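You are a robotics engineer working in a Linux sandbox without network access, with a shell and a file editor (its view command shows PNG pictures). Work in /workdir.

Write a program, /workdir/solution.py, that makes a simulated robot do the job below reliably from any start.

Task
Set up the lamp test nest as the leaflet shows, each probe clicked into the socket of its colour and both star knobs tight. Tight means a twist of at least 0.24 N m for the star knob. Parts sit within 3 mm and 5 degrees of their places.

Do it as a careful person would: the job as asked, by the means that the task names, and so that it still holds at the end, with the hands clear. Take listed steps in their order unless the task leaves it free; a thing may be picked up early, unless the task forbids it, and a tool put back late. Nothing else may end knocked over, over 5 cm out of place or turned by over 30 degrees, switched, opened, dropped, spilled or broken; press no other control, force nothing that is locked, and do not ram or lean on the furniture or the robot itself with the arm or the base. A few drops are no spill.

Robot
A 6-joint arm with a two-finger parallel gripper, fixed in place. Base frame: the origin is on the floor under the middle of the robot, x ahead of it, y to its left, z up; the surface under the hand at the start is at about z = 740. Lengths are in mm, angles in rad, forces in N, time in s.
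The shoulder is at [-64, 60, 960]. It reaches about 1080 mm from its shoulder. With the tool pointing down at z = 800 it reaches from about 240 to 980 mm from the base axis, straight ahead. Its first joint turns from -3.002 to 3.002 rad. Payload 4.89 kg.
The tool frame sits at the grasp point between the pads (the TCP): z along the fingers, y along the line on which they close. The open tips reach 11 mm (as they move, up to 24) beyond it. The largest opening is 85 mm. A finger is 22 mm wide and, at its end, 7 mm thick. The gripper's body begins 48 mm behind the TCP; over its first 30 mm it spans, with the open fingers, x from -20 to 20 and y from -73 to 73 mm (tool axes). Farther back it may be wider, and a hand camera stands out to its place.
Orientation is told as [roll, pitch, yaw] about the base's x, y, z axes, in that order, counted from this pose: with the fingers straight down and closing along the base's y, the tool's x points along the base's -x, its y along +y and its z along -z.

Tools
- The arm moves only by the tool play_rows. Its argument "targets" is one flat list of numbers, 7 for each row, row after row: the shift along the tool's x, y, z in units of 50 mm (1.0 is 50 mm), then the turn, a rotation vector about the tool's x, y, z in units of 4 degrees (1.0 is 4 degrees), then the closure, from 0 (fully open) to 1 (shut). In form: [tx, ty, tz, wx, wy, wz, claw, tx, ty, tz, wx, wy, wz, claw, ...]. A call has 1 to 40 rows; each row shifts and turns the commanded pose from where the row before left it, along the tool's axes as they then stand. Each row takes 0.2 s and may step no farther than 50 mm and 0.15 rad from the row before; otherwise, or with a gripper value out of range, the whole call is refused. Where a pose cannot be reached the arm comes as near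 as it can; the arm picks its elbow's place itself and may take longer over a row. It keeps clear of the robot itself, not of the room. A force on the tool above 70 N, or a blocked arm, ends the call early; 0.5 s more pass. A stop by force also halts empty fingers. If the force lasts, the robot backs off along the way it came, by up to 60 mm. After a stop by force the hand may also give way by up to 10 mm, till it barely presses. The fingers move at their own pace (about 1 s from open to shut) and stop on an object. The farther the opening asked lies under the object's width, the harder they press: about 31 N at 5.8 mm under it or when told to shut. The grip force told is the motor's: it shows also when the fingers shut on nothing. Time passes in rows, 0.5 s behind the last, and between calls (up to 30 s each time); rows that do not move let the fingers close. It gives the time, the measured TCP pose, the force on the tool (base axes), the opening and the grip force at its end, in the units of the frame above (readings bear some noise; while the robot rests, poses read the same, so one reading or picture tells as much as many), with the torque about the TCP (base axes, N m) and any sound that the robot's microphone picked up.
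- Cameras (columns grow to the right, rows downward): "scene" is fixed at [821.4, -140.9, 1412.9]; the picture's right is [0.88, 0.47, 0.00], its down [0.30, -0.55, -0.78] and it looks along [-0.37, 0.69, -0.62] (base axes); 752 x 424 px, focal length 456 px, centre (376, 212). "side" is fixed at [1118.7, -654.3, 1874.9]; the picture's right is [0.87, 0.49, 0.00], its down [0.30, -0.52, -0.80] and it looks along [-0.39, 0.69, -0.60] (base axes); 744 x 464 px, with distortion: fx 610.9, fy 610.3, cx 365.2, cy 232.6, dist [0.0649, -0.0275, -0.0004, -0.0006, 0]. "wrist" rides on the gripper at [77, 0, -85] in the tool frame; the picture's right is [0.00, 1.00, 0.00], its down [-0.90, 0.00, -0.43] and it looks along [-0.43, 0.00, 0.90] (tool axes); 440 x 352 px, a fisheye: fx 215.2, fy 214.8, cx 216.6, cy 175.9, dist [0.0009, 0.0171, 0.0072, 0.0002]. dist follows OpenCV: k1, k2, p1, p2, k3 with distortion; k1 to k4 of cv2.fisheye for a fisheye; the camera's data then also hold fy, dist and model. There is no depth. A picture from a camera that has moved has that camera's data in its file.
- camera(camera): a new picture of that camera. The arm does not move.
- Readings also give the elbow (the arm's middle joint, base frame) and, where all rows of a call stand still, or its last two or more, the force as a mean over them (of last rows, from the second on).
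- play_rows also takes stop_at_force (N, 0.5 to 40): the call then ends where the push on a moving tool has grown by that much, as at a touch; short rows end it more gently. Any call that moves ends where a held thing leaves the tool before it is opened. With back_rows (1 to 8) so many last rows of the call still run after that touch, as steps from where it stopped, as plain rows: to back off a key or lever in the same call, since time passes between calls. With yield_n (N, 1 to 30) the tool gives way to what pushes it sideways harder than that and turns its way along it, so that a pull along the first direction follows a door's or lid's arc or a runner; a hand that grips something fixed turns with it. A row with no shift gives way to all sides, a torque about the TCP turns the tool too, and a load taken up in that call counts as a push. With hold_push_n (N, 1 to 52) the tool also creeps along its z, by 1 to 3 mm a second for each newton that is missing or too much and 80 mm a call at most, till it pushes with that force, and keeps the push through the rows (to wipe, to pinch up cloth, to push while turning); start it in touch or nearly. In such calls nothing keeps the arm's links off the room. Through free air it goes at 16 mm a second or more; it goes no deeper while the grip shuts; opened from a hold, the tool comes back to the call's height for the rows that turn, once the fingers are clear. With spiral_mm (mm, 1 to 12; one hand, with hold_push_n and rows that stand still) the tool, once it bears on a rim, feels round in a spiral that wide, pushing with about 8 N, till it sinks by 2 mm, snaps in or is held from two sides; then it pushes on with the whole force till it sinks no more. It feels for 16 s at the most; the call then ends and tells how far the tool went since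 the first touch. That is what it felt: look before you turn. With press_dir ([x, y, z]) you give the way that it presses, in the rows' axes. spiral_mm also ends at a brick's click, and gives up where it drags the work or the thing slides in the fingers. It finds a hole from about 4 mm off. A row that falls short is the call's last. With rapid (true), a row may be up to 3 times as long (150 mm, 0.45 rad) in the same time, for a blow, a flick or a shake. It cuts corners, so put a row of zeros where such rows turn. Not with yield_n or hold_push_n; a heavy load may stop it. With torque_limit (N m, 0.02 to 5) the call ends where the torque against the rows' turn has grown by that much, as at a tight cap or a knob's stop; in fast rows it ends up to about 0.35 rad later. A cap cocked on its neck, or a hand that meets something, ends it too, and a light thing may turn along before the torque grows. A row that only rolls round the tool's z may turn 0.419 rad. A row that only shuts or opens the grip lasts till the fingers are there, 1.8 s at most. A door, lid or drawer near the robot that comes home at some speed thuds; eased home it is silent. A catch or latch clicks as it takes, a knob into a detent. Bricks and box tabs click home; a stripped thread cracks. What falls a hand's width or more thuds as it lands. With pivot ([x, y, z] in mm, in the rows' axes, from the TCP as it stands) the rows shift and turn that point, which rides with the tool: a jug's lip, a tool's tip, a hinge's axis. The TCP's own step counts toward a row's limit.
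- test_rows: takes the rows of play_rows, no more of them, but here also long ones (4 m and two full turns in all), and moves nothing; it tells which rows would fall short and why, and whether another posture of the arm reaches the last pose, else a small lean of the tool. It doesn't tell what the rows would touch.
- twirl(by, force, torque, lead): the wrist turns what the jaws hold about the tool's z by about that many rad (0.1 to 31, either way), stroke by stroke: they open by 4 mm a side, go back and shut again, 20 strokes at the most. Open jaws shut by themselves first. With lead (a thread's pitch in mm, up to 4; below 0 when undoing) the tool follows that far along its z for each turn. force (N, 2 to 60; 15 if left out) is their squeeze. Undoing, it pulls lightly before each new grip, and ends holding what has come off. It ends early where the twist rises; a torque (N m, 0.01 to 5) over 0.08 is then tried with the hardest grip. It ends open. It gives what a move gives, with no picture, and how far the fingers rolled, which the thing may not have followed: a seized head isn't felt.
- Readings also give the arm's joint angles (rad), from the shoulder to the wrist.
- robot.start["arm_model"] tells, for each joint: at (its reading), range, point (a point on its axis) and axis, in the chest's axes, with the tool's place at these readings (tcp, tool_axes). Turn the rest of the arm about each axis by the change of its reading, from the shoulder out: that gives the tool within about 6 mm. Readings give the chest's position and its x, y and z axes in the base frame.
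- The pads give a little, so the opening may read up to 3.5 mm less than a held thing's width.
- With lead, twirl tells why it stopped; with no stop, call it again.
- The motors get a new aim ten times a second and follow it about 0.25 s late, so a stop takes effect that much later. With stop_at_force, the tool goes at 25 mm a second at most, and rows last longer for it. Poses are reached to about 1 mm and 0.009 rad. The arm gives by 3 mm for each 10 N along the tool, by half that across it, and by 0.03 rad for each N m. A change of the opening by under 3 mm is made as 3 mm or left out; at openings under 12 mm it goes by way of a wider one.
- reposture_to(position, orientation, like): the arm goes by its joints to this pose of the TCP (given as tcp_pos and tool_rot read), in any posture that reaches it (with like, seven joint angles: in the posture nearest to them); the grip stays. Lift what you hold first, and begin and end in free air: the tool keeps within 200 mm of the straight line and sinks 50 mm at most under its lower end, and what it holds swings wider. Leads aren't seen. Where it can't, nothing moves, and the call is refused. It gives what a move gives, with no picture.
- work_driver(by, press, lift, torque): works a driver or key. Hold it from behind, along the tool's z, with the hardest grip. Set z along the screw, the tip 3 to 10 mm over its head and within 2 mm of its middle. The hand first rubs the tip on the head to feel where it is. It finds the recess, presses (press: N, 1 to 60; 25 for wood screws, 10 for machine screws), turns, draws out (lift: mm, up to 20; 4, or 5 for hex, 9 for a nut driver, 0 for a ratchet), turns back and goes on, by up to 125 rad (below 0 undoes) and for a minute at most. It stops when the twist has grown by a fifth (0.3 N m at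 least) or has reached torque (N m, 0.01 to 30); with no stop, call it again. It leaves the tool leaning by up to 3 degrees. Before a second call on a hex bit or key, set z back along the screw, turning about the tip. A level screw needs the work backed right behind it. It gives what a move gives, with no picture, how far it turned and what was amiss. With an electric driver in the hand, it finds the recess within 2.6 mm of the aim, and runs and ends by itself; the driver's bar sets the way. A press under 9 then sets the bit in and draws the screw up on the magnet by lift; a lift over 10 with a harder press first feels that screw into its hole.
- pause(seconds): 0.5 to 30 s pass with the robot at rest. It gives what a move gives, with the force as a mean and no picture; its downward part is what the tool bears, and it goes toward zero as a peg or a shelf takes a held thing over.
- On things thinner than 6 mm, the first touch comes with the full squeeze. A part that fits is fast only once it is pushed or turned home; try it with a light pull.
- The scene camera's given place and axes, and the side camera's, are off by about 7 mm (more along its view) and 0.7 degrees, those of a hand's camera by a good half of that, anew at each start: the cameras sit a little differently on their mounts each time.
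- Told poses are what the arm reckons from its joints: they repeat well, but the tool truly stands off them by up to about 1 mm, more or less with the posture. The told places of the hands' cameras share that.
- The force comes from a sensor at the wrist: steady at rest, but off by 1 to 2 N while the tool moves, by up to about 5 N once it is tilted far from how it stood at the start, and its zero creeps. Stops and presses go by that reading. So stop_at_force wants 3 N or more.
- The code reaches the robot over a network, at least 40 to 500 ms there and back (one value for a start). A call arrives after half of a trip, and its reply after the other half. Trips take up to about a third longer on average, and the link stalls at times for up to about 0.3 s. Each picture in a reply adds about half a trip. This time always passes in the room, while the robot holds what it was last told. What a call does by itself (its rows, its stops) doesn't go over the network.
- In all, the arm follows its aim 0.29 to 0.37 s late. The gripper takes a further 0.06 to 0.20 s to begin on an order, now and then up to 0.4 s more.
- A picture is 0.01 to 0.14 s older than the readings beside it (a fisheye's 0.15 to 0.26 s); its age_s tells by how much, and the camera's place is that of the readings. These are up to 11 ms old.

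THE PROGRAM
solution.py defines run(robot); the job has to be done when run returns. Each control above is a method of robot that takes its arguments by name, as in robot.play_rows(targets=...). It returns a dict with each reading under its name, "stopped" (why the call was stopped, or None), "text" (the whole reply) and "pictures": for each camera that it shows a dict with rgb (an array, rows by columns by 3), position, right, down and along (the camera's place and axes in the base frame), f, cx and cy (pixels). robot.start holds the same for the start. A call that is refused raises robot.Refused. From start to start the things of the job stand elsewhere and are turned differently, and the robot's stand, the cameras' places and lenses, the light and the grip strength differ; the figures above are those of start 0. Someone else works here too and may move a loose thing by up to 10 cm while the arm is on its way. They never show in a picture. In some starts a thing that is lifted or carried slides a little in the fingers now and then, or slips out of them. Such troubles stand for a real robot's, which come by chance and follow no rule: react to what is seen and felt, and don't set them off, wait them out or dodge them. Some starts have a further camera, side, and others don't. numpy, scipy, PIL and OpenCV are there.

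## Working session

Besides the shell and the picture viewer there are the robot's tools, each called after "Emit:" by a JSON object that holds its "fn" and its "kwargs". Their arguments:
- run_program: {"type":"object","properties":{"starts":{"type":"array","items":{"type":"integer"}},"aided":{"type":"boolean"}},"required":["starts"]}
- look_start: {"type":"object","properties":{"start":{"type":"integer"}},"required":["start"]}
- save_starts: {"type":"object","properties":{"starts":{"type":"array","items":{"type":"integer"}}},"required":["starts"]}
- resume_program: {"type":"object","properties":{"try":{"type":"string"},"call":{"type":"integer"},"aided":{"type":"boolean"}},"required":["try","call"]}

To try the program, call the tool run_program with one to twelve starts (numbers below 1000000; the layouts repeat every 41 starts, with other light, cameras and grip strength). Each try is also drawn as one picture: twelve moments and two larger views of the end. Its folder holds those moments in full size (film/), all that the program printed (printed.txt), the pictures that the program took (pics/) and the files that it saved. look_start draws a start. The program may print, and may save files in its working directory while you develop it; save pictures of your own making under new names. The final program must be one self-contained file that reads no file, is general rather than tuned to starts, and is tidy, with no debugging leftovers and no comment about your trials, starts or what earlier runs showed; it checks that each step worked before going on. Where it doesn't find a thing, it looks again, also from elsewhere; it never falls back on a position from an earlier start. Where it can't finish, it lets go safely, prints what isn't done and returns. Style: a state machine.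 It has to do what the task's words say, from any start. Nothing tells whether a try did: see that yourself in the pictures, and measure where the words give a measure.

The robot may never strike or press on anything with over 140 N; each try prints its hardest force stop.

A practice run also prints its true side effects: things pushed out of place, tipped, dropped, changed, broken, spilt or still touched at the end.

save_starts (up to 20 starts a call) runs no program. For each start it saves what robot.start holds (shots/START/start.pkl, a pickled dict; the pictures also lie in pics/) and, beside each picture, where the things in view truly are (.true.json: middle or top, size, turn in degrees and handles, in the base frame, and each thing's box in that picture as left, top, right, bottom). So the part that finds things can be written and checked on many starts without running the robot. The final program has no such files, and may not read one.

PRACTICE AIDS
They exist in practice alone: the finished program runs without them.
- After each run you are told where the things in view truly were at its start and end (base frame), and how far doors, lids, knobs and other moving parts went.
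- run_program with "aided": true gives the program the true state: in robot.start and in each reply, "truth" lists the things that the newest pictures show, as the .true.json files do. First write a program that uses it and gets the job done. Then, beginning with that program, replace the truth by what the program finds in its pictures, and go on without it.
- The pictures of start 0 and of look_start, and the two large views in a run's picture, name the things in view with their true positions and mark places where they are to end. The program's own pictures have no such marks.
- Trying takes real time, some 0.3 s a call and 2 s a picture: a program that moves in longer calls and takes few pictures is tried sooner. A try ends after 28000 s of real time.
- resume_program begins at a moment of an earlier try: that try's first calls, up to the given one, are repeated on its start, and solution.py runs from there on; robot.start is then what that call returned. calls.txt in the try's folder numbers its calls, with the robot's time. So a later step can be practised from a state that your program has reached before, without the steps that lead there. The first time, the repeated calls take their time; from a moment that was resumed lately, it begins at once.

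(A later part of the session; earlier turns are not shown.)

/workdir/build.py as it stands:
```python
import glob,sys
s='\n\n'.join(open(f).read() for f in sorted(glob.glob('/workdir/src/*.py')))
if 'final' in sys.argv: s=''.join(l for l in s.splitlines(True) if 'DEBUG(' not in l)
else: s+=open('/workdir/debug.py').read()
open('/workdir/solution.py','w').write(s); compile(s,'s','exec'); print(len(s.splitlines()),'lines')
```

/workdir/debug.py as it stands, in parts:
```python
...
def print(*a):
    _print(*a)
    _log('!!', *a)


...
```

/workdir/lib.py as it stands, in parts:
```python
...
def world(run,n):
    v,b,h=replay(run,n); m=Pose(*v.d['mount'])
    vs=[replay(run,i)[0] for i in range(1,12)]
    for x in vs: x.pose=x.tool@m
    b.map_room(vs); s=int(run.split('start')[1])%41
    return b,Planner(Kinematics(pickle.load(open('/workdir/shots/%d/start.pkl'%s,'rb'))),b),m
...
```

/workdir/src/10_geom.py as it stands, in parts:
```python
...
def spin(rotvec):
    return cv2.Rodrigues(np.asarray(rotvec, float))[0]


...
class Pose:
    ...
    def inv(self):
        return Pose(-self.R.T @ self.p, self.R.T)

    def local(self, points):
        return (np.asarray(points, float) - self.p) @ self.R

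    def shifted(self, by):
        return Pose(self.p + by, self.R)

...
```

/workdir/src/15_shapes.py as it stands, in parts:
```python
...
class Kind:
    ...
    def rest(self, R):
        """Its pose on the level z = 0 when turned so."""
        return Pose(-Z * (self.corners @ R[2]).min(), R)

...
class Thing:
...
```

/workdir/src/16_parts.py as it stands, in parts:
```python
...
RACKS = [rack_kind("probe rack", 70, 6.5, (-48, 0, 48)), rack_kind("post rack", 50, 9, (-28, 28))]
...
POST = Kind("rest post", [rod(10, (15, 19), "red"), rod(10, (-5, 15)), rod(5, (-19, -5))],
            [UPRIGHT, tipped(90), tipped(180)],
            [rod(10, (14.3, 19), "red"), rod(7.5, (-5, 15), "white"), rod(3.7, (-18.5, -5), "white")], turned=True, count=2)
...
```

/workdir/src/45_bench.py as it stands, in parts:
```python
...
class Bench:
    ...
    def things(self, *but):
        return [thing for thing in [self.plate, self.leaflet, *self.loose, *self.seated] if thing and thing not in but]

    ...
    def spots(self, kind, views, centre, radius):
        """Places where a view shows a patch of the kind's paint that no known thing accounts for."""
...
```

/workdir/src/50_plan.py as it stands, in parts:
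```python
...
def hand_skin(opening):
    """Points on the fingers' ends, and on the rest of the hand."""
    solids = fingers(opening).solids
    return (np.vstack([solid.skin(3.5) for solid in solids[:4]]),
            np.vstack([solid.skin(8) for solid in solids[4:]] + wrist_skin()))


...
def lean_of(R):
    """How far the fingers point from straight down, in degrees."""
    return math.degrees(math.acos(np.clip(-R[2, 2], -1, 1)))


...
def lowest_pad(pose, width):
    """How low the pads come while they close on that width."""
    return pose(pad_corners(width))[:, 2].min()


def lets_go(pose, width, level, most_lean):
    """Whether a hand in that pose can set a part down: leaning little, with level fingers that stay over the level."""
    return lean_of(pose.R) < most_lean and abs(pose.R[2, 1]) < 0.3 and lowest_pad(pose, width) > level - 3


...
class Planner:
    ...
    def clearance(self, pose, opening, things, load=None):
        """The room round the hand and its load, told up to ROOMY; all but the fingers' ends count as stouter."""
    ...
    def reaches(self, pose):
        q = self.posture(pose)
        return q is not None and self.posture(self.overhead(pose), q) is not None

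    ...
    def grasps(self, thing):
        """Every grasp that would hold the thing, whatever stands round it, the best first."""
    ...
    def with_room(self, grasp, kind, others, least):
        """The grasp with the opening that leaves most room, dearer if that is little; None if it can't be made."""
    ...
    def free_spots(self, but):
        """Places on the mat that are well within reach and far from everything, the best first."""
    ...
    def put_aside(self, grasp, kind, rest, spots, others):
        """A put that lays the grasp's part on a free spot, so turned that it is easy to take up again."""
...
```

```bash
cd /workdir; cat src/50_plan.py
```

```text
# ---------------------------------------------------------------- planning

CRUISE = 130.0
ABOVE_ALL = 310.0
ROOMY = 4.0
GAZE = np.array([-0.26, 0.0, 0.966])

# pose: the tool's; part: the part's; opening: the fingers' on the way to or from the part.
Grasp = collections.namedtuple("Grasp", "cost pose part opening grip")


@functools.lru_cache(maxsize=None)
def hand_skin(opening):
    """Points on the fingers' ends, and on the rest of the hand."""
    solids = fingers(opening).solids
    return (np.vstack([solid.skin(3.5) for solid in solids[:4]]),
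            np.vstack([solid.skin(8) for solid in solids[4:]] + wrist_skin()))


@functools.lru_cache(maxsize=None)
def wrist_skin():
    return [solid.skin(13) for solid in WRIST]


def lean_of(R):
    """How far the fingers point from straight down, in degrees."""
    return math.degrees(math.acos(np.clip(-R[2, 2], -1, 1)))


@functools.lru_cache(maxsize=None)
def pad_corners(width):
    return np.vstack([solid.corners for opening in (width, width + 9) for solid in fingers(round(opening)).solids[:2]])


def lowest_pad(pose, width):
    """How low the pads come while they close on that width."""
    return pose(pad_corners(width))[:, 2].min()


def lets_go(pose, width, level, most_lean):
    """Whether a hand in that pose can set a part down: leaning little, with level fingers that stay over the level."""
    return lean_of(pose.R) < most_lean and abs(pose.R[2, 1]) < 0.3 and lowest_pad(pose, width) > level - 3


def approaches(thing, grip):
    """Tool axes that could take the thing by that grip, each with its cost."""
    axis = thing.pose.R[:, 2]
    if not thing.kind.turned or grip.across[2]:
        lines = [(0, thing.pose.R @ grip.across)]
    elif abs(axis[2]) > 0.9:
        lines = [(0, unit(np.cross(axis, heading(yaw)))) for yaw in np.radians(np.arange(0, 180, 15))]
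    else:
        lines = [(abs(roll) / 10, spin(axis * math.radians(roll)) @ unit(np.cross(axis, Z))) for roll in (0, -7, 7, -15, 15)]
    for cost, closing in lines:
        if abs(closing[2]) < 0.6:
            for lean in (0, -12, 12, -24, 24, -35, 35, -45, 45, -55, 55):
                along = spin(closing * math.radians(lean)) @ unit(closing * closing[2] - Z)
                for y in (closing, -closing):
                    yield cost + abs(lean) / 50, np.array([np.cross(y, along), y, along]).T


def facing(thing, R):
    """The thing's pose; a turned part's is rolled about its axis till its y lies along the tool's y or x."""
    if not thing.kind.turned:
        return thing.pose
    axis = thing.pose.R[:, 2]
    side = R[:, 1] if abs(R[:, 1] @ axis) < 0.7 else R[:, 0]
    x = unit(np.cross(side, axis))
    return Pose(thing.pose.p, np.array([x, np.cross(axis, x), axis]).T)


class Planner:
    """Chooses grasps, places and ways that the arm reaches and that touch nothing else."""

    def __init__(self, kin, bench):
        self.kin, self.bench = kin, bench

    def clearance(self, pose, opening, things, load=None):
        """The room round the hand and its load, told up to ROOMY; all but the fingers' ends count as stouter."""
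        bench, least = self.bench, ROOMY
        tips, rest = (pose(points) for points in hand_skin(round(opening)))
        if tips[:, 2].min() < bench.level + 0.2:
            return -ROOMY
        for points, stout in [(tips, 0), (rest, 4)] + ([(pose(load), 2)] if load is not None else []):
            low, high = points.min(0), points.max(0)
            for thing in things:
                extra = stout + 5 * (thing is bench.leaflet)
                if np.linalg.norm(thing.pose.p - thing.pose.p.clip(low, high)) < thing.kind.radius + least + extra:
                    least = thing.distance(points, least + extra) - extra
            if bench.room is not None and low[2] < bench.level + 90:
                least = min(least, bench.room[bench.chart.cells(points[points[:, 2] < bench.level + 90])].min() - 5)
        return min(least, rest[:, 2].min() - bench.level - 3)

    def posture(self, pose, q=None):
        """Joint angles for the pose, if the arm's links are then clear of the bench and the leaflet."""
        q = self.kin.solve(pose, q)
        if q is None:
            return None
        links, leaflet = self.kin.links(q), self.bench.leaflet
        clear = links[:, 2].min() > self.bench.level + 120 and (not leaflet or leaflet.distance(links, 71) > 70)
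        return q if clear else None

    def overhead(self, pose):
        height = self.bench.level + (CRUISE if self.bench.leaflet else ABOVE_ALL)
        return pose.at_height(max(pose.p[2], height))

    def reaches(self, pose):
        q = self.posture(pose)
        return q is not None and self.posture(self.overhead(pose), q) is not None

    def route(self, start, q, goal, opening, load=None):
        """Stations from start to goal: straight up, across by a free way, straight down."""
        up, over = self.overhead(start), self.overhead(goal)
        hub = self.bench.plate.pose([0, -170, 0]) if self.bench.plate else self.kin.tool.p

        def toward_hub(pose, share):
            return pose.shifted((hub - pose.p) * [share, share, 0])

        def high(pose):
            return toward_hub(pose, 0.5).at_height(self.bench.level + ABOVE_ALL + 40)

        for vias in ([], [toward_hub(up, 0.5)], [toward_hub(over, 0.5)], [toward_hub(up, 0.5), toward_hub(over, 0.5)],
                     [toward_hub(up, 1), toward_hub(over, 1)], [high(up), high(over)]):
            if self.passes([up, *vias, over], q, opening, load):
                return [up, *vias, over, goal]
        raise Setback("no free way was found")

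    def passes(self, stations, q, opening, load):
        for a, b in zip(stations, stations[1:]):
            for pose in self.kin.between(a, b, 30, 0.2):
                q = self.posture(pose, q)
                if q is None or self.clearance(pose, opening, self.bench.things(), load) < 0:
                    return False
        return True

    def gaze(self, mount, target, distance, yaw, lean):
        R = hand(yaw, math.radians(lean))
        return Pose(target - R @ (mount.p + GAZE * distance), R)

    def sees_from(self, pose, mount, target):
        """Whether the hand can stand there and has a free line of sight to the target."""
        eye, things = pose(mount.p), self.bench.things()
        depth = cast(eye, unit(target - eye)[None], things).depth[0]
        return depth > np.linalg.norm(target - eye) - 70 and self.reaches(pose) and self.clearance(pose, 85, things) >= ROOMY

    def vantage(self, mount, target, distance, yaw, sideways=(0,)):
        """Poses side by side that look steeply down on the target, turned as little as may be from the yaw."""
        options = [(abs(turn) / 90 + abs(lean + 10) / 12, turn, lean)
                   for turn in range(-150, 181, 30) for lean in (-10, -25, 5, 20, 35)]
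        for _, turn, lean in sorted(options):
            middle = self.gaze(mount, target, distance, yaw + math.radians(turn), lean)
            poses = [middle.shifted(middle.R[:, 1] * side) for side in sideways]
            if all(self.sees_from(pose, mount, target) for pose in poses):
                return poses
        return []

    def grasps(self, thing):
        """Every grasp that would hold the thing, whatever stands round it, the best first."""
        found = []
        floor = max(self.bench.level, thing.pose(thing.kind.corners)[:, 2].min() - 0.5)
        lying = thing.kind.turned and abs(thing.pose.R[2, 2]) <= 0.9
        shifts, backs = (range(-15, 16, 3), (0, 2.5)) if lying else ((0,), (0, 2.5, 6))
        for grip in GRIPS[thing.kind]:
            tip = tip_reach(grip.width)
            for cost, R in approaches(thing, grip):
                part = facing(thing, R)
                centre, contacts = part(grip.centre), part(grip.contacts)
                sideways = unit(np.cross(R[:, 1], Z)) if grip.across[2] else part.R[:, 2]
                for shift in shifts:
                    deep = Pose(centre + sideways * shift - R[:, 2] * (tip - grip.bite), R)
                    lift = max(0, floor + 1.2 - lowest_pad(deep, grip.width))
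                    for back in backs:
                        pose = deep.shifted(Z * lift - R[:, 2] * back)
                        x, _, z = pose.local(contacts).T
                        held = (np.abs(x) < 10) & (z < tip - 2) & (z > tip - 37)
                        if held.sum() >= 5:
                            off_centre = np.linalg.norm(contacts[held].mean(0) - centre)
                            weak = 6 / held.sum() + off_centre / 10 + back / 5 + abs(shift) / 30
                            found.append(Grasp(grip.cost + cost + weak, pose, part, None, grip))
        return sorted(found, key=first)

    def with_room(self, grasp, kind, others, least):
        """The grasp with the opening that leaves most room, dearer if that is little; None if it can't be made."""
        x, y, z = grasp.pose.local(grasp.part(kind.skin)).T
        between_pads = (np.abs(x) < 12) & (z < tip_reach(grasp.grip.width) + 1) & (z > -12)
        if (np.abs(y[between_pads]) > grasp.grip.width / 2 + 2.5).any():
            return None
        room = self.clearance(grasp.pose, grasp.grip.width, others)
        if room < least or not self.reaches(grasp.pose):
            return None
        options = []
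        for gap in (7, 4.5, 2.5):
            opening, things = grasp.grip.width + 2 * gap, [*others, Thing(kind, grasp.part)]
            options.append((min(room, *(self.clearance(grasp.pose.shifted(Z * up), opening, things) for up in (0, 14))), gap))
            if options[-1][0] >= room:
                break
        room, gap = max(options)
        cost = grasp.cost + 3 * (1 - room / ROOMY) ** 2
        return grasp._replace(cost=cost, opening=grasp.grip.width + 2 * gap) if room >= least else None

    def best_put(self, grasp, kind, places, most_lean, others):
        """The best of some (cost, place) for the part that the grasp holds."""
        tool, best = grasp.part.inv() @ grasp.pose, None
        puts = []
        for cost, place in places:
            pose = place @ tool
            if lets_go(pose, grasp.grip.width, self.bench.level, most_lean):
                lift = Z * max(self.bench.level + 0.8 - lowest_pad(pose, grasp.grip.width), 0)
                roll = abs(self.kin.split(pose)[1] - self.kin.ahead(pose))
                cost += (lean_of(pose.R) / 40) ** 2 + (roll / 4) ** 2
                puts.append(Grasp(cost, pose.shifted(lift), place.shifted(lift), None, grasp.grip))
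        for put in sorted(puts, key=first):
            if best and put.cost > best.cost - 0.2:
                break
            put = self.with_room(put, kind, others, 0.3)
            if put and (not best or put.cost < best.cost):
                best = put
        return best

    def best_pair(self, thing, put_for, fits, least):
        """The cheapest grasp of the thing that fits and that put_for finds a put for, as (grasp, put)."""
        others, best, lowest, tries = self.bench.things(thing), None, math.inf, 0
        for grasp in filter(fits, self.grasps(thing)):
            if grasp.cost > lowest - 0.2 or tries > 12:
                break
            grasp = self.with_room(grasp, thing.kind, others, least)
            if grasp and grasp.cost < lowest:
                tries += 1
                put = put_for(grasp)
                if put and grasp.cost + put.cost / 2 < lowest:
                    best, lowest = (grasp, put), grasp.cost + put.cost / 2
        return best

    def to_seat(self, thing, seat, least):
        """A grasp and a put that take the thing straight to its seat."""
        home, others = self.bench.plate.pose @ seat.pose, self.bench.things(thing)
        rolls = np.radians(np.arange(0, 360, 15)) if thing.kind.turned else [0]
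        places = [(0, home @ Pose(np.zeros(3), spin(Z * roll))) for roll in rolls]

        def fits(grasp):
            return grasp.grip.seats and lean_of(grasp.part.R.T @ grasp.pose.R) < seat.lean

        return self.best_pair(thing, lambda grasp: self.best_put(grasp, thing.kind, places, seat.lean + 1, others), fits, least)

    def free_spots(self, but):
        """Places on the mat that are well within reach and far from everything, the best first."""
        bench = self.bench
        spots = bench.plate.pose([[u, v, -PLATE_THICK] for u in range(-360, 361, 40) for v in range(-380, 200, 40)])
        cells, rated = bench.chart.cells(spots), []
        for spot, room, mat in zip(spots, bench.room[cells], bench.mat[cells]):
            room = min(room, *(thing.distance(spot[None] + 8 * Z, 110) for thing in bench.things(but)))
            if mat and room > 55:
                cost = (110 - room) / 20 + abs(span(spot, self.kin.foot) - 560) / 100 + span(spot, bench.plate.pose.p) / 500
                rated.append((cost, spot))
        return [spot for _, spot in sorted(rated, key=first)]

    def put_aside(self, grasp, kind, rest, spots, others):
        """A put that lays the grasp's part on a free spot, so turned that it is easy to take up again."""
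        places = []
        for order, spot in enumerate(spots):
            for yaw in np.radians(np.arange(0, 360, 30)):
                for roll in ((0, math.pi) if kind.turned else (0,)):
                    R = spin(Z * yaw) @ rest.R @ spin(Z * roll)
                    outward = heading(bearing(spot - self.kin.foot) - 0.6)
                    awkward = np.linalg.norm(R[:2, 2]) * (1 - R[:, 2] @ outward)
                    places.append((0.3 * order + awkward, Pose(spot + rest.p, R)))
        return self.best_put(grasp, kind, places, 57, others)

    def aside(self, thing, least):
        """A grasp and a put that take the thing to a free spot, as near to upright as one move allows."""
        kind, others, spots = thing.kind, self.bench.things(thing), self.free_spots(thing)[:3]
        for rest in resting_order(kind):
            def fits(grasp):
                tool = grasp.part.inv() @ grasp.pose
                return any(lets_go(rest @ Pose(np.zeros(3), spin(Z * roll)) @ tool, grasp.grip.width, 0, 56)
                           for roll in {0, math.pi * kind.turned})

            pair = self.best_pair(thing, lambda grasp: self.put_aside(grasp, kind, rest, spots, others), fits, least)
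            if pair:
                return pair
        return None


def resting_order(kind):
    """The poses in which a part may be laid aside, the best first. A probe or a post is laid, as it could topple."""
    if kind is JAW:
        return [*kind.rests[:2], kind.rest(tipped(112)), *kind.rests[2:]]
    if kind is POST:
        return [kind.rests[1], kind.rests[0], kind.rests[2]]
    return kind.rests if kind is KNOB else kind.rests[:1]
```

```bash
cd /workdir; cat src/60_job.py; cat mc2.py; cat summ.py
```

```text
# ---------------------------------------------------------------- the job

OVERVIEWS = [(-300, -110), (-290, 120), (0, 110), (290, 110), (310, -110), (0, -130)]
CLOSER_VIEWS = [(u, v * side) for side, u in zip((1, -1, 1, -1, 1), range(-440, 441, 220)) for v in (-230, -40, 150)]
PLATE_VIEWS = [(230, 0, 0), (210, 0, 20), (230, -90, 0), (240, 0, -22), (230, 90, 0), (250, 90, -20)]
STRADDLE = 8.0
KNOB_TORQUE = 0.36
KNOB_LEAD = 1.25
MOST_TRIES = 6
MOST_SEARCHES = 4


class Job:
    """The state machine: each state does one step, checks it and returns the next state."""

    def __init__(self, robot):
        self.robot, self.arm, self.bench = robot, Arm(robot), Bench()
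        self.planner = Planner(self.arm.kin, self.bench)
        self.mount = self.arm.pose.inv() @ View(robot.start["pictures"]["wrist"]).pose
        self.steps = leaflet_steps(COLOURS)
        self.filled, self.checked = {}, set()
        self.tries, self.searches, self.setbacks = collections.Counter(), 0, 0
        self.seat = self.part = self.grasp = self.put = self.hold = self.onward = None

    def run(self):
        state = self.find_plate
        while state:
            DEBUG("state", state.__name__, self)
            try:
                state = state()
            except (Setback, self.robot.Refused) as trouble:
                print(f"Setback in {state.__name__}: {trouble}")
                self.setbacks += 1
                state = None if state == self.finish else self.recover if self.setbacks < 30 else self.finish
        for seat in (seat for step in self.steps for seat in step if seat not in self.checked):
            print(f"Not done: the {seat.kind.name} at {seat.pose.p[0]:+.0f} mm along the plate")

    # -- moving and looking

    def look(self):
        reply = self.robot.camera(camera="wrist")
        DEBUG("picture", reply, self)
        return View(reply["pictures"]["wrist"], self.arm.pose, self.arm.opening, self.mount)

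    def go(self, goal):
        load = self.hold(self.part.kind.skin) if self.hold else None
        self.arm.move(*self.planner.route(self.arm.aim, self.arm.q, goal, self.arm.opening, load))

    def rise(self):
        self.arm.move(self.planner.overhead(self.arm.aim))

    def yaw(self):
        return self.arm.kin.split(self.arm.aim)[1]

    def look_at(self, target, distance, sideways=(0,), yaw=None):
        poses = self.planner.vantage(self.mount, target, distance, self.yaw() if yaw is None else yaw, sideways)
        views = []
        for pose in poses:
            self.arm.move(pose) if views else self.go(pose)
            views.append(self.look())
        return views

    def look_over(self, places, distance, turn=0.0):
        plate = self.bench.plate.pose
        return [view for u, v in places
                for view in self.look_at(plate([u, v, -PLATE_THICK]), distance, yaw=bearing(plate.R[:, 1]) + turn)]

    # -- states: getting to know the bench

    def find_plate(self):
        self.arm.set_opening(FULL_OPENING)
        self.rise()
        pose = spot_plate([View(picture) for name, picture in self.robot.start["pictures"].items() if name != "wrist"],
                          self.bench.level)
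        for yaw in np.radians([45, 15, 75, -15, -45]):
            if pose is None:
                target = self.arm.kin.foot * [1, 1, 0] + heading(yaw) * 650 + Z * self.bench.level
                pose = spot_plate(self.look_at(target, 450, yaw=yaw), self.bench.level)
        if pose is None:
            print("The plate was not found.")
            return self.finish
        self.bench.plate = Thing(plate_kind(COLOURS), pose)
        return self.survey

    def survey(self):
        bench = self.bench
        overviews = self.look_over(OVERVIEWS, 410, 0.5 * self.searches)
        bench.leaflet = spot_leaflet(overviews, bench.plate, bench.level)
        if not bench.leaflet:
            self.searches += 1
            print("The leaflet was not found.")
            return self.survey if self.searches < MOST_SEARCHES else self.finish
        views = []
        for distance, turn, lean in PLATE_VIEWS:
            yaw = bearing(bench.plate.pose.R[:, 1]) + math.radians(turn)
            pose = self.planner.gaze(self.mount, bench.plate.pose.p, distance, yaw, lean)
            if self.planner.sees_from(pose, self.mount, bench.plate.pose.p):
                self.go(pose)
                views.append(self.look())
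        plate, mount = calibrate(views + overviews, bench.plate, self.mount)
        colours = socket_colours(views, plate.pose)
        plate = Thing(plate_kind(colours), plate.pose)
        if agreement(plate, views, [])[0] < 0.7:
            raise Setback("the plate's outline does not fit")
        self.mount, self.steps = mount, leaflet_steps(colours)
        bench.plate, bench.level = plate, plate.pose.p[2] - PLATE_THICK
        bench.leaflet = spot_leaflet(overviews, plate, bench.level) or bench.leaflet
        bench.update(views + overviews, plate.pose.p, 750)
        bench.map_room(views + overviews)
        return self.choose

    def search(self):
        """Looks the bench over again for a missing part, each time from other places."""
        self.searches += 1
        if self.searches > MOST_SEARCHES:
            print(f"No {self.seat.kind.name} was found.")
            return self.finish
        turn = (0.0, 0.0, 0.9, -0.9)[self.searches % 4]
        views = self.look_over(OVERVIEWS, 330, turn) if self.searches == 1 else self.look_over(CLOSER_VIEWS, 240, turn)
        self.bench.update(views, self.bench.plate.pose.p, 750)
        return self.choose

    # -- states: one part after the other

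    def choose(self):
        step = next((step for step in self.steps if not self.checked.issuperset(step)), None)
        if step is None:
            return self.finish
        empty = [seat for seat in step if seat not in self.filled]
        if not empty:
            return self.check
        self.seat = empty[0]
        plate = self.bench.plate.pose
        options = [(self.tries[seat] + self.tries[part], part not in self.lying_in(seat), order + span(part.pose.p, plate(seat.pose.p)) / 400, seat, part)
                   for order, seat in enumerate(empty) for part in self.bench.loose if part.kind is seat.kind]
        if not options:
            return self.search
        *_, self.seat, self.part = min(options, key=lambda option: option[:3])
        self.searches = 0
        return self.inspect if self.tries[self.seat] < MOST_TRIES else self.finish

    def lying_in(self, seat):
        """The loose parts that stand in the seat already."""
        home = self.bench.plate.pose @ seat.pose
        return [part for part in self.bench.loose if part.kind is seat.kind and span(part.pose.p, home.p) < 3
                and part.pose.R[2, 2] > 0.98 and (part.kind.turned or part.pose.R[:, 0] @ home.R[:, 0] > 0.98)]

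    def inspect(self):
        """Measures the part and its neighbours from close by, and plans its move."""
        centre = self.part.pose.p
        views = self.look_at(centre, 190, (-45, 45), self.yaw() + 0.8 * self.tries[self.seat])
        if not views:
            raise Setback(f"the {self.part.kind.name} can't be looked at")
        self.bench.update(views, centre, 150)
        if self.part not in self.bench.loose or span(self.part.pose.p, centre) > 30:
            print(f"The {self.part.kind.name} is not where it was.")
            self.tries[self.seat] += 0.5
            return self.choose
        return self.plan

    def plan(self):
        """Takes the part straight to its seat; one that lies cramped or askew is first laid on a free spot."""
        part, tries = self.part, self.tries[self.seat]
        if part.kind in PROBES.values() and part in self.lying_in(self.seat) and tries < 2:
            return self.push_in
        askew = min(abs(rest.R[2, 2] - part.pose.R[2, 2]) for rest in part.kind.rests) > 0.06
        for least in (0.8, -1.5):
            direct = self.planner.to_seat(part, self.seat, least)
            cost = direct[0].cost + 3 * askew if direct else math.inf
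            aside = self.planner.aside(part, least) if cost > 3.2 else None
            if aside and (not direct or aside[0].cost < cost - 1 and tries < 2):
                (self.grasp, self.put), self.onward = aside, self.lay_aside
                return self.pick
            if direct:
                (self.grasp, self.put), self.onward = direct, self.bring
                return self.pick
        self.tries[part] += 1
        raise Setback(f"there is no way to take the {part.kind.name}")

    def pick(self):
        arm, part, grasp = self.arm, self.part, self.grasp
        arm.set_opening(grasp.opening)
        self.go(grasp.pose.shifted(Z * max(self.bench.level + 58 - lowest_pad(grasp.pose, grasp.grip.width), 35)))
        views, others = [self.look()], self.bench.things(part)
        seen = fit(Thing(part.kind, grasp.part), views, others, (3, 3, 0.2, 0.003, 0.003, 0.08), 5)
        DEBUG("fit", "pick", seen, grasp.part, views, others)
        if agreement(seen, views, others)[0] < 0.35 or span(seen.pose.p, grasp.part.p) > 5:
            raise Setback(f"the {part.kind.name} is no longer where it was")
        goal = seen.pose @ grasp.part.inv() @ grasp.pose
        arm.move(goal.shifted(Z * (arm.aim.p[2] - goal.p[2])))
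        if arm.feel(goal, 5):
            if arm.pose.p[2] - goal.p[2] > 3:
                raise Setback("the fingers met something on their way down")
            arm.follow([arm.aim.shifted(Z)])
        arm.set_opening(0)
        if not self.gripping():
            raise Setback(f"the fingers closed to {arm.opening} mm, not on the {part.kind.name}")
        self.hold = squared(arm.pose.inv() @ seen.pose, grasp.grip)
        in_seat = part in self.lying_in(self.seat) and self.onward == self.bring
        self.bench.loose.remove(part)
        return self.drive_home if in_seat else self.onward

    def gripping(self):
        return max(self.grasp.grip.width - 4, 2) < self.arm.opening < self.grasp.grip.width + 3

    def lay_aside(self):
        goal = self.put.part @ self.hold.inv()
        self.go(goal.shifted(Z * 25))
        if not self.gripping():
            raise Setback("the part has left the fingers")
        self.arm.feel(goal.shifted(-Z * 3), 4, 3)
        self.set_down()
        self.tries[self.seat] += 0.5
        return self.inspect

    def bring(self):
        """Holds the part over its seat, sets it right by sight and lowers it in."""
        arm, bench, seat = self.arm, self.bench, self.seat
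        self.go((self.put.part @ self.hold.inv()).shifted(Z * (seat.lead_in + 10)))
        low, high = seat.caught
        for spiral in (3, 5):
            if not self.gripping():
                raise Setback("the part has left the fingers")
            views = [self.look()]
            held = fit(Thing(seat.kind, arm.pose @ self.hold), views, bench.things(), IN_HAND, 5, level_axes(arm.pose.R))
            plate = fit(bench.plate, views, [held, *bench.things(bench.plate)], ARM_ERROR, 3)
            DEBUG("fit", "hand", held, arm.pose @ self.hold, views, bench.things())
            DEBUG("fit", "plate", plate, bench.plate.pose, views, [held, *bench.things(bench.plate)])
            self.hold = arm.pose.inv() @ held.pose
            goal = plate.pose @ bench.plate.pose.inv() @ self.put.part @ self.hold.inv()
            arm.heard = ""
            arm.move(goal.shifted(Z * (seat.lead_in + 7)))
            arm.feel(goal.shifted(-Z * 2), 5, 2)
            if self.short_of_home() > high:
                arm.press(-Z, 10, spiral_mm=spiral)
            if (low <= self.short_of_home() <= high or arm.clicked()) and self.gripping():
                return self.drive_home
            print(f"The {seat.kind.name} has not found its seat.")
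            arm.move(arm.aim.shifted(Z * (seat.lead_in + 10 - self.short_of_home())), stride=7)
        raise Setback(f"the {seat.kind.name} won't go in")

    def short_of_home(self):
        short = self.bench.plate.pose.local(self.arm.pose(self.hold.p))[2] - self.seat.pose.p[2]
        DEBUG("short", short)
        return short

    def drive_home(self):
        arm, kind = self.arm, self.seat.kind
        if kind is KNOB:
            return self.tighten
        arm.press(-Z, 12)
        for force in (24, 36):
            if kind in (POST, JAW) and self.short_of_home() > 1.5:
                arm.press(-Z, force, yield_n=2)
        arm.press(-Z, 3, 0.6)
        self.short_of_home()
        self.set_down()
        if kind in (POST, JAW) or arm.clicked():
            return self.seated()
        return self.push_in

    def set_down(self):
        self.part.pose = self.arm.pose @ self.hold
        self.bench.loose.append(self.part)
        self.hold = None
        self.arm.set_opening(self.put.opening)
        self.arm.move(self.arm.aim.shifted(Z * 20), stride=7)
        self.rise()

    def seated(self):
        self.part.pose = self.bench.plate.pose @ self.seat.pose
        self.bench.loose.remove(self.part)
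        self.bench.seated.append(self.part)
        self.filled[self.seat] = self.part
        return self.choose

    def push_in(self):
        """Presses a probe straight down on its shoulders till it clicks, a fingertip on each side of its tip."""
        arm, home = self.arm, self.bench.plate.pose @ self.seat.pose
        goal = Pose(home([0, 0, 15 + tip_reach(STRADDLE)]), hand(bearing(home.R[:, 1])))
        arm.set_opening(STRADDLE)
        self.go(goal.shifted(Z * 20))
        arm.heard = ""
        if not arm.feel(goal.shifted(-Z * 4), 4, 2):
            raise Setback(f"the {self.part.kind.name} does not stand in its socket")
        DEBUG("touch", round(arm.pose.p[2] - goal.p[2], 1))
        for force in (16, 24, 32, 42, 52):
            if not arm.clicked():
                arm.press(-Z, force, yield_n=1)
        arm.press(-Z, 3, 0.6)
        short = arm.pose.p[2] - goal.p[2]
        DEBUG("touch", round(short, 1))
        arm.follow([arm.aim.shifted(Z * up) for up in (5, 10, 15, 20)])
        self.rise()
        if not arm.clicked() and short > 1.5:
            raise Setback(f"the {self.part.kind.name} does not click")
        return self.seated()

    def tighten(self):
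        tight = any(self.arm.twirl(25.0, KNOB_TORQUE, KNOB_LEAD) for _ in range(4))
        self.short_of_home()
        if not tight:
            raise Setback("the star knob does not tighten")
        self.put = self.put._replace(opening=self.arm.opening)
        self.set_down()
        return self.seated()

    def check(self):
        """Measures every part put in so far; one that is not right counts as loose again."""
        bench = self.bench
        views = self.look_at(bench.plate.pose.p, 200, (-80, 0, 80), bearing(bench.plate.pose.R[:, 1]))
        if not views:
            raise Setback("the plate can't be looked at")
        plate = fit(bench.plate, views, bench.things(bench.plate), ARM_ERROR, 3)
        for seat, part in list(self.filled.items()):
            home, others = plate.pose @ seat.pose, [plate, *bench.things(part, bench.plate)]
            seen = fit(Thing(seat.kind, home), views, others, (2, 2, 4, 0.02, 0.02, 0.05), 6)
            off = home.inv() @ seen.pose
            DEBUG("fit", "check", seen, home, views, others)
            if agreement(seen, views, others)[0] > 0.4 and np.linalg.norm(off.p + 0.8 * Z) < 3 and np.linalg.norm(rotvec_of(off.R)) < 0.08:
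                self.checked.add(seat)
            else:
                print(f"The {seat.kind.name} does not sit right.")
                self.checked.discard(seat)
                self.tries[seat] += 1
                bench.seated.remove(self.filled.pop(seat))
                bench.loose.append(part)
        return self.choose

    # -- states: trouble and the end

    def recover(self):
        """Lays aside what is still held, else frees the hand and looks for what was lost."""
        if not self.bench.chart:
            return self.find_plate if self.setbacks < 3 else self.finish
        self.tries[self.seat] += 1
        if self.hold:
            self.arm.follow([self.arm.aim] * 4)
        if self.hold and self.gripping():
            self.rise()
            held = self.grasp._replace(pose=self.arm.pose, part=self.arm.pose @ self.hold)
            spots, others = self.planner.free_spots(None)[:3], self.bench.things()
            puts = (self.planner.put_aside(held, self.part.kind, rest, spots, others) for rest in resting_order(self.part.kind))
            self.put = next(filter(None, puts), None)
            return self.lay_aside if self.put else self.finish
        lost, self.hold = self.hold, None
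        if self.arm.closure == 1:
            self.arm.set_opening(max(self.grasp.opening, self.arm.opening + 5))
        self.rise()
        if lost:
            below = self.arm.pose.at_height(self.bench.level).p
            self.bench.update(self.look_at(below, 260, (-60, 60)), below, 260)
        return self.choose

    def finish(self):
        """Sets down anything still held, and takes the hand clear."""
        if self.hold and self.gripping():
            self.arm.feel(self.arm.aim.at_height(self.bench.level + 10), 4)
            self.arm.set_opening(self.grasp.opening)
        self.hold = None
        self.rise()
        self.arm.move(self.arm.aim.shifted(Z * 60))
        return None


IN_HAND = (0.3, 0.4, 2.5, 0.01, 0.05, 0.02)


def level_axes(R):
    """Upright axes whose y is the line on which the fingers close."""
    x = unit(np.cross(R[:, 1], Z))
    return np.array([x, np.cross(Z, x), Z]).T


def squared(hold, grip):
    """The part's pose in the tool's frame once the pads have centred it and turned it square."""
    across = hold.R @ grip.across
    R = spin(swing(across, Y * np.sign(across[1]))) @ hold.R
    return Pose(hold(grip.centre) * [1, 0, 1] - R @ grip.centre, R)


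def run(robot):
    Job(robot).run()
from lib import *
import sys,time
b,pl,m=world('016_start24',14); rng=np.random.default_rng(1)
b.loose=[t for t in b.loose if t.kind in RACKS]; P=b.plate.pose; steps=leaflet_steps(COLOURS)
def desc(g): return 'c%.1f lean%.0f o%.0f w%.0f'%(g.cost,lean_of(g.pose.R),g.opening,g.grip.width)
for si in (1,2,3):
    seat=steps[si][-1]; kind=seat.kind
    b.seated=[Thing(s.kind,P@s.pose) for st in steps[:si+1] for s in st if s is not seat]
    for ri,rest in list(enumerate(kind.rests))[1:]:
      for yaw in (0.3,2.5):
        t=Thing(kind,Pose(P([100,-150,-16])+rest.p,spin(Z*yaw)@rest.R)); b.loose.append(t); out=[]; t0=time.time()
        for k in range(5):
            pair=pl.to_seat(t,seat,.8); how='seat'
            if not pair: pair=pl.aside(t,.8); how='aside'
            if not pair: out.append('NONE'); break
            t.pose=pair[1].part; out.append('%s %s > %s tilt %.0f'%(how,desc(pair[0]),desc(pair[1]),180-lean_of(t.pose.R)))
            if how=='seat': break
            if abs(180-lean_of(t.pose.R)-112)<1: t.pose=Pose([*t.pose.p[:2],b.level+40],t.pose.R@tipped(-22))
        print(kind.name,ri,'%.0fs'%(time.time()-t0),' | '.join(out)); b.loose.remove(t)
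import sys,glob,re
for d in sorted(sum((glob.glob('/workdir/runs/%s*'%a) for a in sys.argv[1:] if not a.startswith('-')),[]),key=lambda d:(d.split('/')[-1][:3],int(d.split('start')[-1].split('_')[0]))):
    try: L=open(d+'/log.txt').read().splitlines()
    except Exception: print(d,'no log'); continue
    st=[l for l in L if re.match('[A-Z_]+ ',l)]
    n=lambda s:sum(l.startswith(s) for l in st)
    snaps=[re.search(r'F \[.*?, .*?, (.*?)\]',l).group(1) for l in L if "'snap'" in l]
    last=[l for l in L if 'fit check' in l][-9:]
    dz=[float(re.search(r'd=\[(.*?)\]',l).group(1).split()[2]) for l in last]
    print(d.split('/')[-1],st[-1].split('t=')[0].split()[0],'t='+st[-1].split('t=')[1].strip(),'| aside',n('LAY_ASIDE'),'search',n('SEARCH'),'recover',n('RECOVER'),'spirals',sum('first touch' in l for l in L),'| snaps',snaps,'| dz',dz)
    for i,l in enumerate(L):
        if l.startswith('!!') or ("'heard'" in l and "'snap'" not in l) or 'left the tool' in l or 'Traceback' in l: print('    %d:'%i,l.strip()[:200])
    p=open(d+'/printed.txt').read()
    if 'Traceback' in p: print(p[p.index('Traceback'):][-900:])
```

```bash
cd /workdir; python3 build.py; cat lib.py; cat > t10.py <<'E'
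from lib import *
b,pl,m=world('016_start24',14)
b.loose=[t for t in b.loose if t.kind in RACKS]; P=b.plate.pose
kind=POST; rest=kind.rests[2]
t=Thing(kind,Pose(P([100,-150,-16])+rest.p,rest.R)); b.loose.append(t)
G=pl.grasps(t); print(len(G))
r=kind.rests[1]
seen=set()
for g in G:
    tool=g.part.inv()@g.pose
    res=[]
    for roll in (0,math.pi):
        pose=r@Pose(np.zeros(3),spin(Z*roll))@tool
        res.append((round(lean_of(pose.R)),round(pose.R[2,1],2),round(lowest_pad(pose,g.grip.width),1)))
    key=(round(g.cost,2),g.grip.width,round(lean_of(g.pose.R)),tuple(res))
    if key not in seen and min(x[0] for x in res)<57: seen.add(key); print(key, bool(pl.with_room(g,kind,b.things(t),.8)))
E
python3 t10.py
```

```text
1695 lines
import glob,pickle
for _f in sorted(glob.glob('/workdir/src/*.py')): exec(compile(open(_f).read(),_f,'exec'))
STD={'stopped','text','time','tcp_pos','tool_rot','force','moment','opening','grasp_force','joint angles','elbow','chest position','chest axes',"joints allow a turn about the tool's z of",'mean force','pictures','truth'}
def rep(a,n,full=False):
    r=a.reply
    print(n,r['time'],r['tcp_pos'],r['tool_rot'],'F',r['force'],'M',r['moment'],'o',r['opening'],r['grasp_force'],(r['stopped'] or '')[:150],{k:str(v)[:200] for k,v in r.items() if k not in STD and not k.startswith('stopped')})
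def snap(a,name,cam='wrist'):
    r=a.robot.camera(camera=cam)
    pickle.dump(dict(pic=r['pictures'][cam],reply={k:v for k,v in a.reply.items() if k!='pictures'},truth=r.get('truth')),open(name+'.pkl','wb'))
def draw(im,view,shapes,pose,col=(0,255,255),sc=1,off=(0,0)):
    for s in shapes:
        q=(view.polygon(pose(s.corners))-off+.5)*sc-.5
        cv2.polylines(im,[np.round(q*16).astype(np.int32)],True,col,1,cv2.LINE_AA,4)
def big(view,sc=2,box=None,g=.75):
    im=np.uint8(255*np.clip(view.rgb[:,:,::-1]/255,0,1)**g)
    if box is not None:
        im=cv2.copyMakeBorder(im,300,300,300,300,0)[box[1]+300:box[3]+300,box[0]+300:box[2]+300]
    return cv2.resize(im,None,fx=sc,fy=sc,interpolation=cv2.INTER_CUBIC)
def toolpose(r): return Pose(r['tcp_pos'],Rotation.from_euler('xyz',r['tool_rot']).as_matrix()@FINGERS_DOWN)
def sheet(ims,cols,f='/workdir/v/a.png'):
    h=max(i.shape[0] for i in ims);w=max(i.shape[1] for i in ims)
    ims=[np.pad(i,((0,h-i.shape[0]+2),(0,w-i.shape[1]+2),(0,0))) for i in ims]
    while len(ims)%cols: ims.append(ims[0]*0)
    cv2.imwrite(f,np.vstack([np.hstack(ims[i:i+cols]) for i in range(0,len(ims),cols)]))
def load(f,mount=None):
    d=pickle.load(open(f,'rb'))
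    if 'reply' in d: v=View(d['pic'],toolpose(d['reply']),d['reply']['opening'],mount)
    else: v=View(d['pic'],toolpose(dict(tcp_pos=d['tcp'],tool_rot=d['rot'])),85,mount)
    v.truth=d.get('truth'); return v
def draw(im,view,thing,col=(0,255,255),sc=1,off=(0,0),all=False):
    t=np.arange(6)[:,None]/6
    for s in thing.solids:
        if not s.paint and not all: continue
        c=thing.pose(s.corners); ring=c[view.rim(c)][:,None]
        q=(view.project(ring[:-1]*(1-t)+ring[1:]*t)-off+.5)*sc-.5
        cv2.polylines(im,[np.round(q*16).astype(np.int32)],True,col,1,cv2.LINE_AA,4)
def crop(view,thing,others=(),half=None,size=300,lines=True):
    c=view.project(thing.pose.p)[0]; half=half or int(thing.kind.radius*view.scale(thing.pose.p)*1.3+4)
    c=np.clip(c,-100,540); half=min(half,190)
    b=[int(c[0])-half,int(c[1])-half,int(c[0])+half,int(c[1])+half]; sc=size/(2*half)
    im=big(view,sc,b)
    if lines:
        draw(im,view,thing,(0,255,255),sc,b[:2],True)
        for p in (Trace(view,thing,others,2).pixels-b[:2]+.5)*sc-.5: cv2.circle(im,tuple(np.round(p).astype(int)),1,(255,0,255),-1)
    return im
def DEBUG(*a): pass
np.set_printoptions(suppress=True,precision=2,linewidth=170)
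M0=Pose([77,0,-85],Rotation.from_matrix(np.array([[0,1,0],[-.9,0,-.43],[-.43,0,.9]]).T).as_matrix())
TN={'blue probe':'blue test probe','yellow probe':'yellow test probe','green probe':'green test probe'}
def compare(things,truth):
    out=[]
    for t in things:
        c=[x for x in truth if x['name']==TN.get(t.kind.name,t.kind.name)]
        if not c: out.append(t.kind.name+' ?'); continue
        x=min(c,key=lambda x:span(x['centre'],t.pose.p)); p=t.pose.p
        if t.kind in RACKS: p=t.pose([0,0,12.5])
        if t.kind is LEAFLET: p=t.pose([0,96.5,132.5])
        tilt=math.degrees(math.acos(np.clip(t.pose.R[2,2],-1,1)))
        out.append('%s d=%s tilt %.0f/%d'%(t.kind.name,(p-x['centre']).round(1),tilt,x['tilt'])+(' yaw %.1f'%((math.degrees(bearing(t.pose.R[:,0]))-x['yaw']+180)%360-180) if not t.kind.turned else ''))
    return out
KINDS={k.name:k for k in LOOSE_KINDS}; KINDS['leaflet']=LEAFLET; KINDS['plate']=plate_kind(COLOURS)
def replay(run,n):
    d=pickle.load(open('/workdir/runs/%s/v%03d.pkl'%(run,n),'rb'))
    v=View(d['pic'],toolpose(d['reply']),d['reply']['opening'],Pose(*d['mount']))
    b=Bench(); b.level=d['bench']['level']
    for name,p,R,seated in d['bench']['things']:
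        t=Thing(KINDS[name],Pose(p,R))
        if name=='plate': b.plate=t
        elif name=='leaflet': b.leaflet=t
        else: (b.seated if seated else b.loose).append(t)
    held=d['hold'] and Thing(KINDS[d['hold'][0]],v.tool@Pose(*d['hold'][1:]))
    v.truth=d.get('truth'); v.d=d
    return v,b,held
def world(run,n):
    v,b,h=replay(run,n); m=Pose(*v.d['mount'])
    vs=[replay(run,i)[0] for i in range(1,12)]
    for x in vs: x.pose=x.tool@m
    b.map_room(vs); s=int(run.split('start')[1])%41
    return b,Planner(Kinematics(pickle.load(open('/workdir/shots/%d/start.pkl'%s,'rb'))),b),m
def topview(b,things,centre,half=70,size=280,extra=()):
    im=np.full((size,size,3),60,np.uint8); sc=size/(2*half); P=b.plate.pose
    for t,col in [(t,(200,200,200)) for t in b.things()]+[(t,(0,255,255)) for t in things]+[(t,(255,120,0)) for t in extra]:
        for s in t.kind.solids[:4] if t.kind.name=='fingers' else t.kind.solids:
            q=(P.local(t.pose(s.corners))-P.local(centre))[:,:2]*[sc,-sc]+size/2
            cv2.polylines(im,[cv2.convexHull(np.round(q).astype(np.int32))],True,col,1,cv2.LINE_AA)
    return im
1584
(np.float64(1.38), 20, 35, ((125, np.float64(0.0), np.float64(-16.5)), (55, np.float64(0.0), np.float64(-4.2)))) False
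(np.float64(1.38), 20, 35, ((55, np.float64(0.0), np.float64(-4.2)), (125, np.float64(0.0), np.float64(-16.5)))) True
(np.float64(1.52), 20, 45, ((135, np.float64(0.0), np.float64(-19.4)), (45, np.float64(0.0), np.float64(-4.1)))) False
(np.float64(1.52), 20, 45, ((45, np.float64(0.0), np.float64(-4.1)), (135, np.float64(0.0), np.float64(-19.4)))) True
(np.float64(1.59), 20, 55, ((145, np.float64(0.0), np.float64(-21.3)), (35, np.float64(0.0), np.float64(-3.7)))) False
(np.float64(1.59), 20, 55, ((35, np.float64(0.0), np.float64(-3.7)), (145, np.float64(0.0), np.float64(-21.3)))) True
(np.float64(2.1), 20, 35, ((125, np.float64(0.0), np.float64(-18.0)), (55, np.float64(0.0), np.float64(-2.7)))) False
(np.float64(2.1), 20, 35, ((55, np.float64(0.0), np.float64(-2.7)), (125, np.float64(0.0), np.float64(-18.0)))) True
(np.float64(2.3), 20, 45, ((135, np.float64(0.0), np.float64(-21.1)), (45, np.float64(0.0), np.float64(-2.4)))) False
(np.float64(2.3), 20, 45, ((45, np.float64(0.0), np.float64(-2.4)), (135, np.float64(0.0), np.float64(-21.1)))) True
(np.float64(2.42), 20, 55, ((145, np.float64(0.0), np.float64(-23.4)), (35, np.float64(0.0), np.float64(-1.6)))) False
(np.float64(2.42), 20, 55, ((35, np.float64(0.0), np.float64(-1.6)), (145, np.float64(0.0), np.float64(-23.4)))) True
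(np.float64(3.06), 10, 35, ((125, np.float64(0.0), np.float64(-16.9)), (55, np.float64(0.0), np.float64(-3.6)))) False
(np.float64(3.06), 10, 35, ((55, np.float64(0.0), np.float64(-3.6)), (125, np.float64(0.0), np.float64(-16.9)))) False
(np.float64(3.25), 20, 35, ((125, np.float64(0.0), np.float64(-20.0)), (55, np.float64(0.0), np.float64(-0.7)))) False
(np.float64(3.25), 20, 35, ((55, np.float64(0.0), np.float64(-0.7)), (125, np.float64(0.0), np.float64(-20.0)))) True
(np.float64(3.28), 10, 45, ((135, np.float64(0.0), np.float64(-19.8)), (45, np.float64(0.0), np.float64(-3.4)))) False
(np.float64(3.28), 10, 45, ((45, np.float64(0.0), np.float64(-3.4)), (135, np.float64(0.0), np.float64(-19.8)))) False
(np.float64(3.45), 20, 45, ((135, np.float64(0.0), np.float64(-23.6)), (45, np.float64(0.0), np.float64(0.1)))) False
(np.float64(3.45), 20, 45, ((45, np.float64(0.0), np.float64(0.1)), (135, np.float64(0.0), np.float64(-23.6)))) True
(np.float64(3.48), 10, 55, ((145, np.float64(0.0), np.float64(-21.8)), (35, np.float64(0.0), np.float64(-2.9)))) False
(np.float64(3.48), 10, 55, ((35, np.float64(0.0), np.float64(-2.9)), (145, np.float64(0.0), np.float64(-21.8)))) False
(np.float64(3.65), 20, 55, ((145, np.float64(0.0), np.float64(-26.2)), (35, np.float64(0.0), np.float64(1.2)))) False
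(np.float64(3.65), 20, 55, ((35, np.float64(0.0), np.float64(1.2)), (145, np.float64(0.0), np.float64(-26.2)))) True
(np.float64(3.65), 10, 35, ((125, np.float64(0.0), np.float64(-18.3)), (55, np.float64(0.0), np.float64(-2.2)))) False
(np.float64(3.65), 10, 35, ((55, np.float64(0.0), np.float64(-2.2)), (125, np.float64(0.0), np.float64(-18.3)))) False
(np.float64(3.85), 10, 45, ((135, np.float64(0.0), np.float64(-21.6)), (45, np.float64(0.0), np.float64(-1.7)))) False
(np.float64(3.85), 10, 45, ((45, np.float64(0.0), np.float64(-1.7)), (135, np.float64(0.0), np.float64(-21.6)))) False
(np.float64(3.95), 10, 55, ((145, np.float64(0.0), np.float64(-23.9)), (35, np.float64(0.0), np.float64(-0.8)))) False
(np.float64(3.95), 10, 55, ((35, np.float64(0.0), np.float64(-0.8)), (145, np.float64(0.0), np.float64(-23.9)))) False
(np.float64(4.95), 10, 35, ((125, np.float64(0.0), np.float64(-20.3)), (55, np.float64(0.0), np.float64(-0.2)))) False
(np.float64(4.95), 10, 35, ((55, np.float64(0.0), np.float64(-0.2)), (125, np.float64(0.0), np.float64(-20.3)))) True
(np.float64(5.2), 10, 35, ((125, np.float64(0.0), np.float64(-20.3)), (55, np.float64(0.0), np.float64(-0.2)))) False
(np.float64(5.2), 10, 35, ((55, np.float64(0.0), np.float64(-0.2)), (125, np.float64(0.0), np.float64(-20.3)))) True
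(np.float64(5.35), 10, 55, ((145, np.float64(0.0), np.float64(-26.7)), (35, np.float64(0.0), np.float64(2.1)))) False
(np.float64(5.35), 10, 55, ((35, np.float64(0.0), np.float64(2.1)), (145, np.float64(0.0), np.float64(-26.7)))) False
(np.float64(5.4), 10, 45, ((135, np.float64(0.0), np.float64(-24.0)), (45, np.float64(0.0), np.float64(0.8)))) False
(np.float64(5.4), 10, 45, ((45, np.float64(0.0), np.float64(0.8)), (135, np.float64(0.0), np.float64(-24.0)))) False
(np.float64(5.6), 10, 55, ((145, np.float64(0.0), np.float64(-26.7)), (35, np.float64(0.0), np.float64(2.1)))) False
(np.float64(5.6), 10, 55, ((35, np.float64(0.0), np.float64(2.1)), (145, np.float64(0.0), np.float64(-26.7)))) False
```

```bash
cd /workdir; cat > t10.py <<'E'
from lib import *
b,pl,m=world('016_start24',14)
b.loose=[t for t in b.loose if t.kind in RACKS]; P=b.plate.pose
kind=POST; rest=kind.rests[2]
t=Thing(kind,Pose(P([100,-150,-16])+rest.p,rest.R)); b.loose.append(t)
G=pl.grasps(t); r=kind.rests[1]; n=0; spots=pl.free_spots(t)[:3]; others=b.things(t)
for g in G:
    tool=g.part.inv()@g.pose
    if not any(lets_go(r @ Pose(np.zeros(3), spin(Z * roll)) @ tool, g.grip.width, 0, 56) for roll in (0,math.pi)): continue
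    g2=pl.with_room(g,kind,others,.8)
    if not g2: continue
    put=pl.put_aside(g2,kind,r,spots,others); print(round(g2.cost,2),lean_of(g.pose.R),tool.p,put and put.cost)
    for yaw in (0,2,4):
      for roll in (0,math.pi):
        pose=Pose(spots[0]+r.p,spin(Z*yaw)@r.R@spin(Z*roll))@tool
        if lets_go(pose,20,b.level,57):
            pose=pose.shifted(Z*max(b.level+.8-lowest_pad(pose,20),0))
            tips,rs=(pose(p) for p in hand_skin(20))
            print('   ',lean_of(pose.R),pl.clearance(pose,20,others),pl.reaches(pose),tips[:,2].min()-b.level,rs[:,2].min()-b.level, pose.local(rs[rs[:,2].argmin()]))
    n+=1
    if n>3: break
E
python3 t10.py
```

```text
2.1 35.0 [-10.28   0.   -11.11] None
2.1 35.0 [ 10.28   0.   -11.11] None
2.1 35.0 [-10.28   0.   -11.11] None
2.1 35.0 [-10.28   0.   -11.11] None
```

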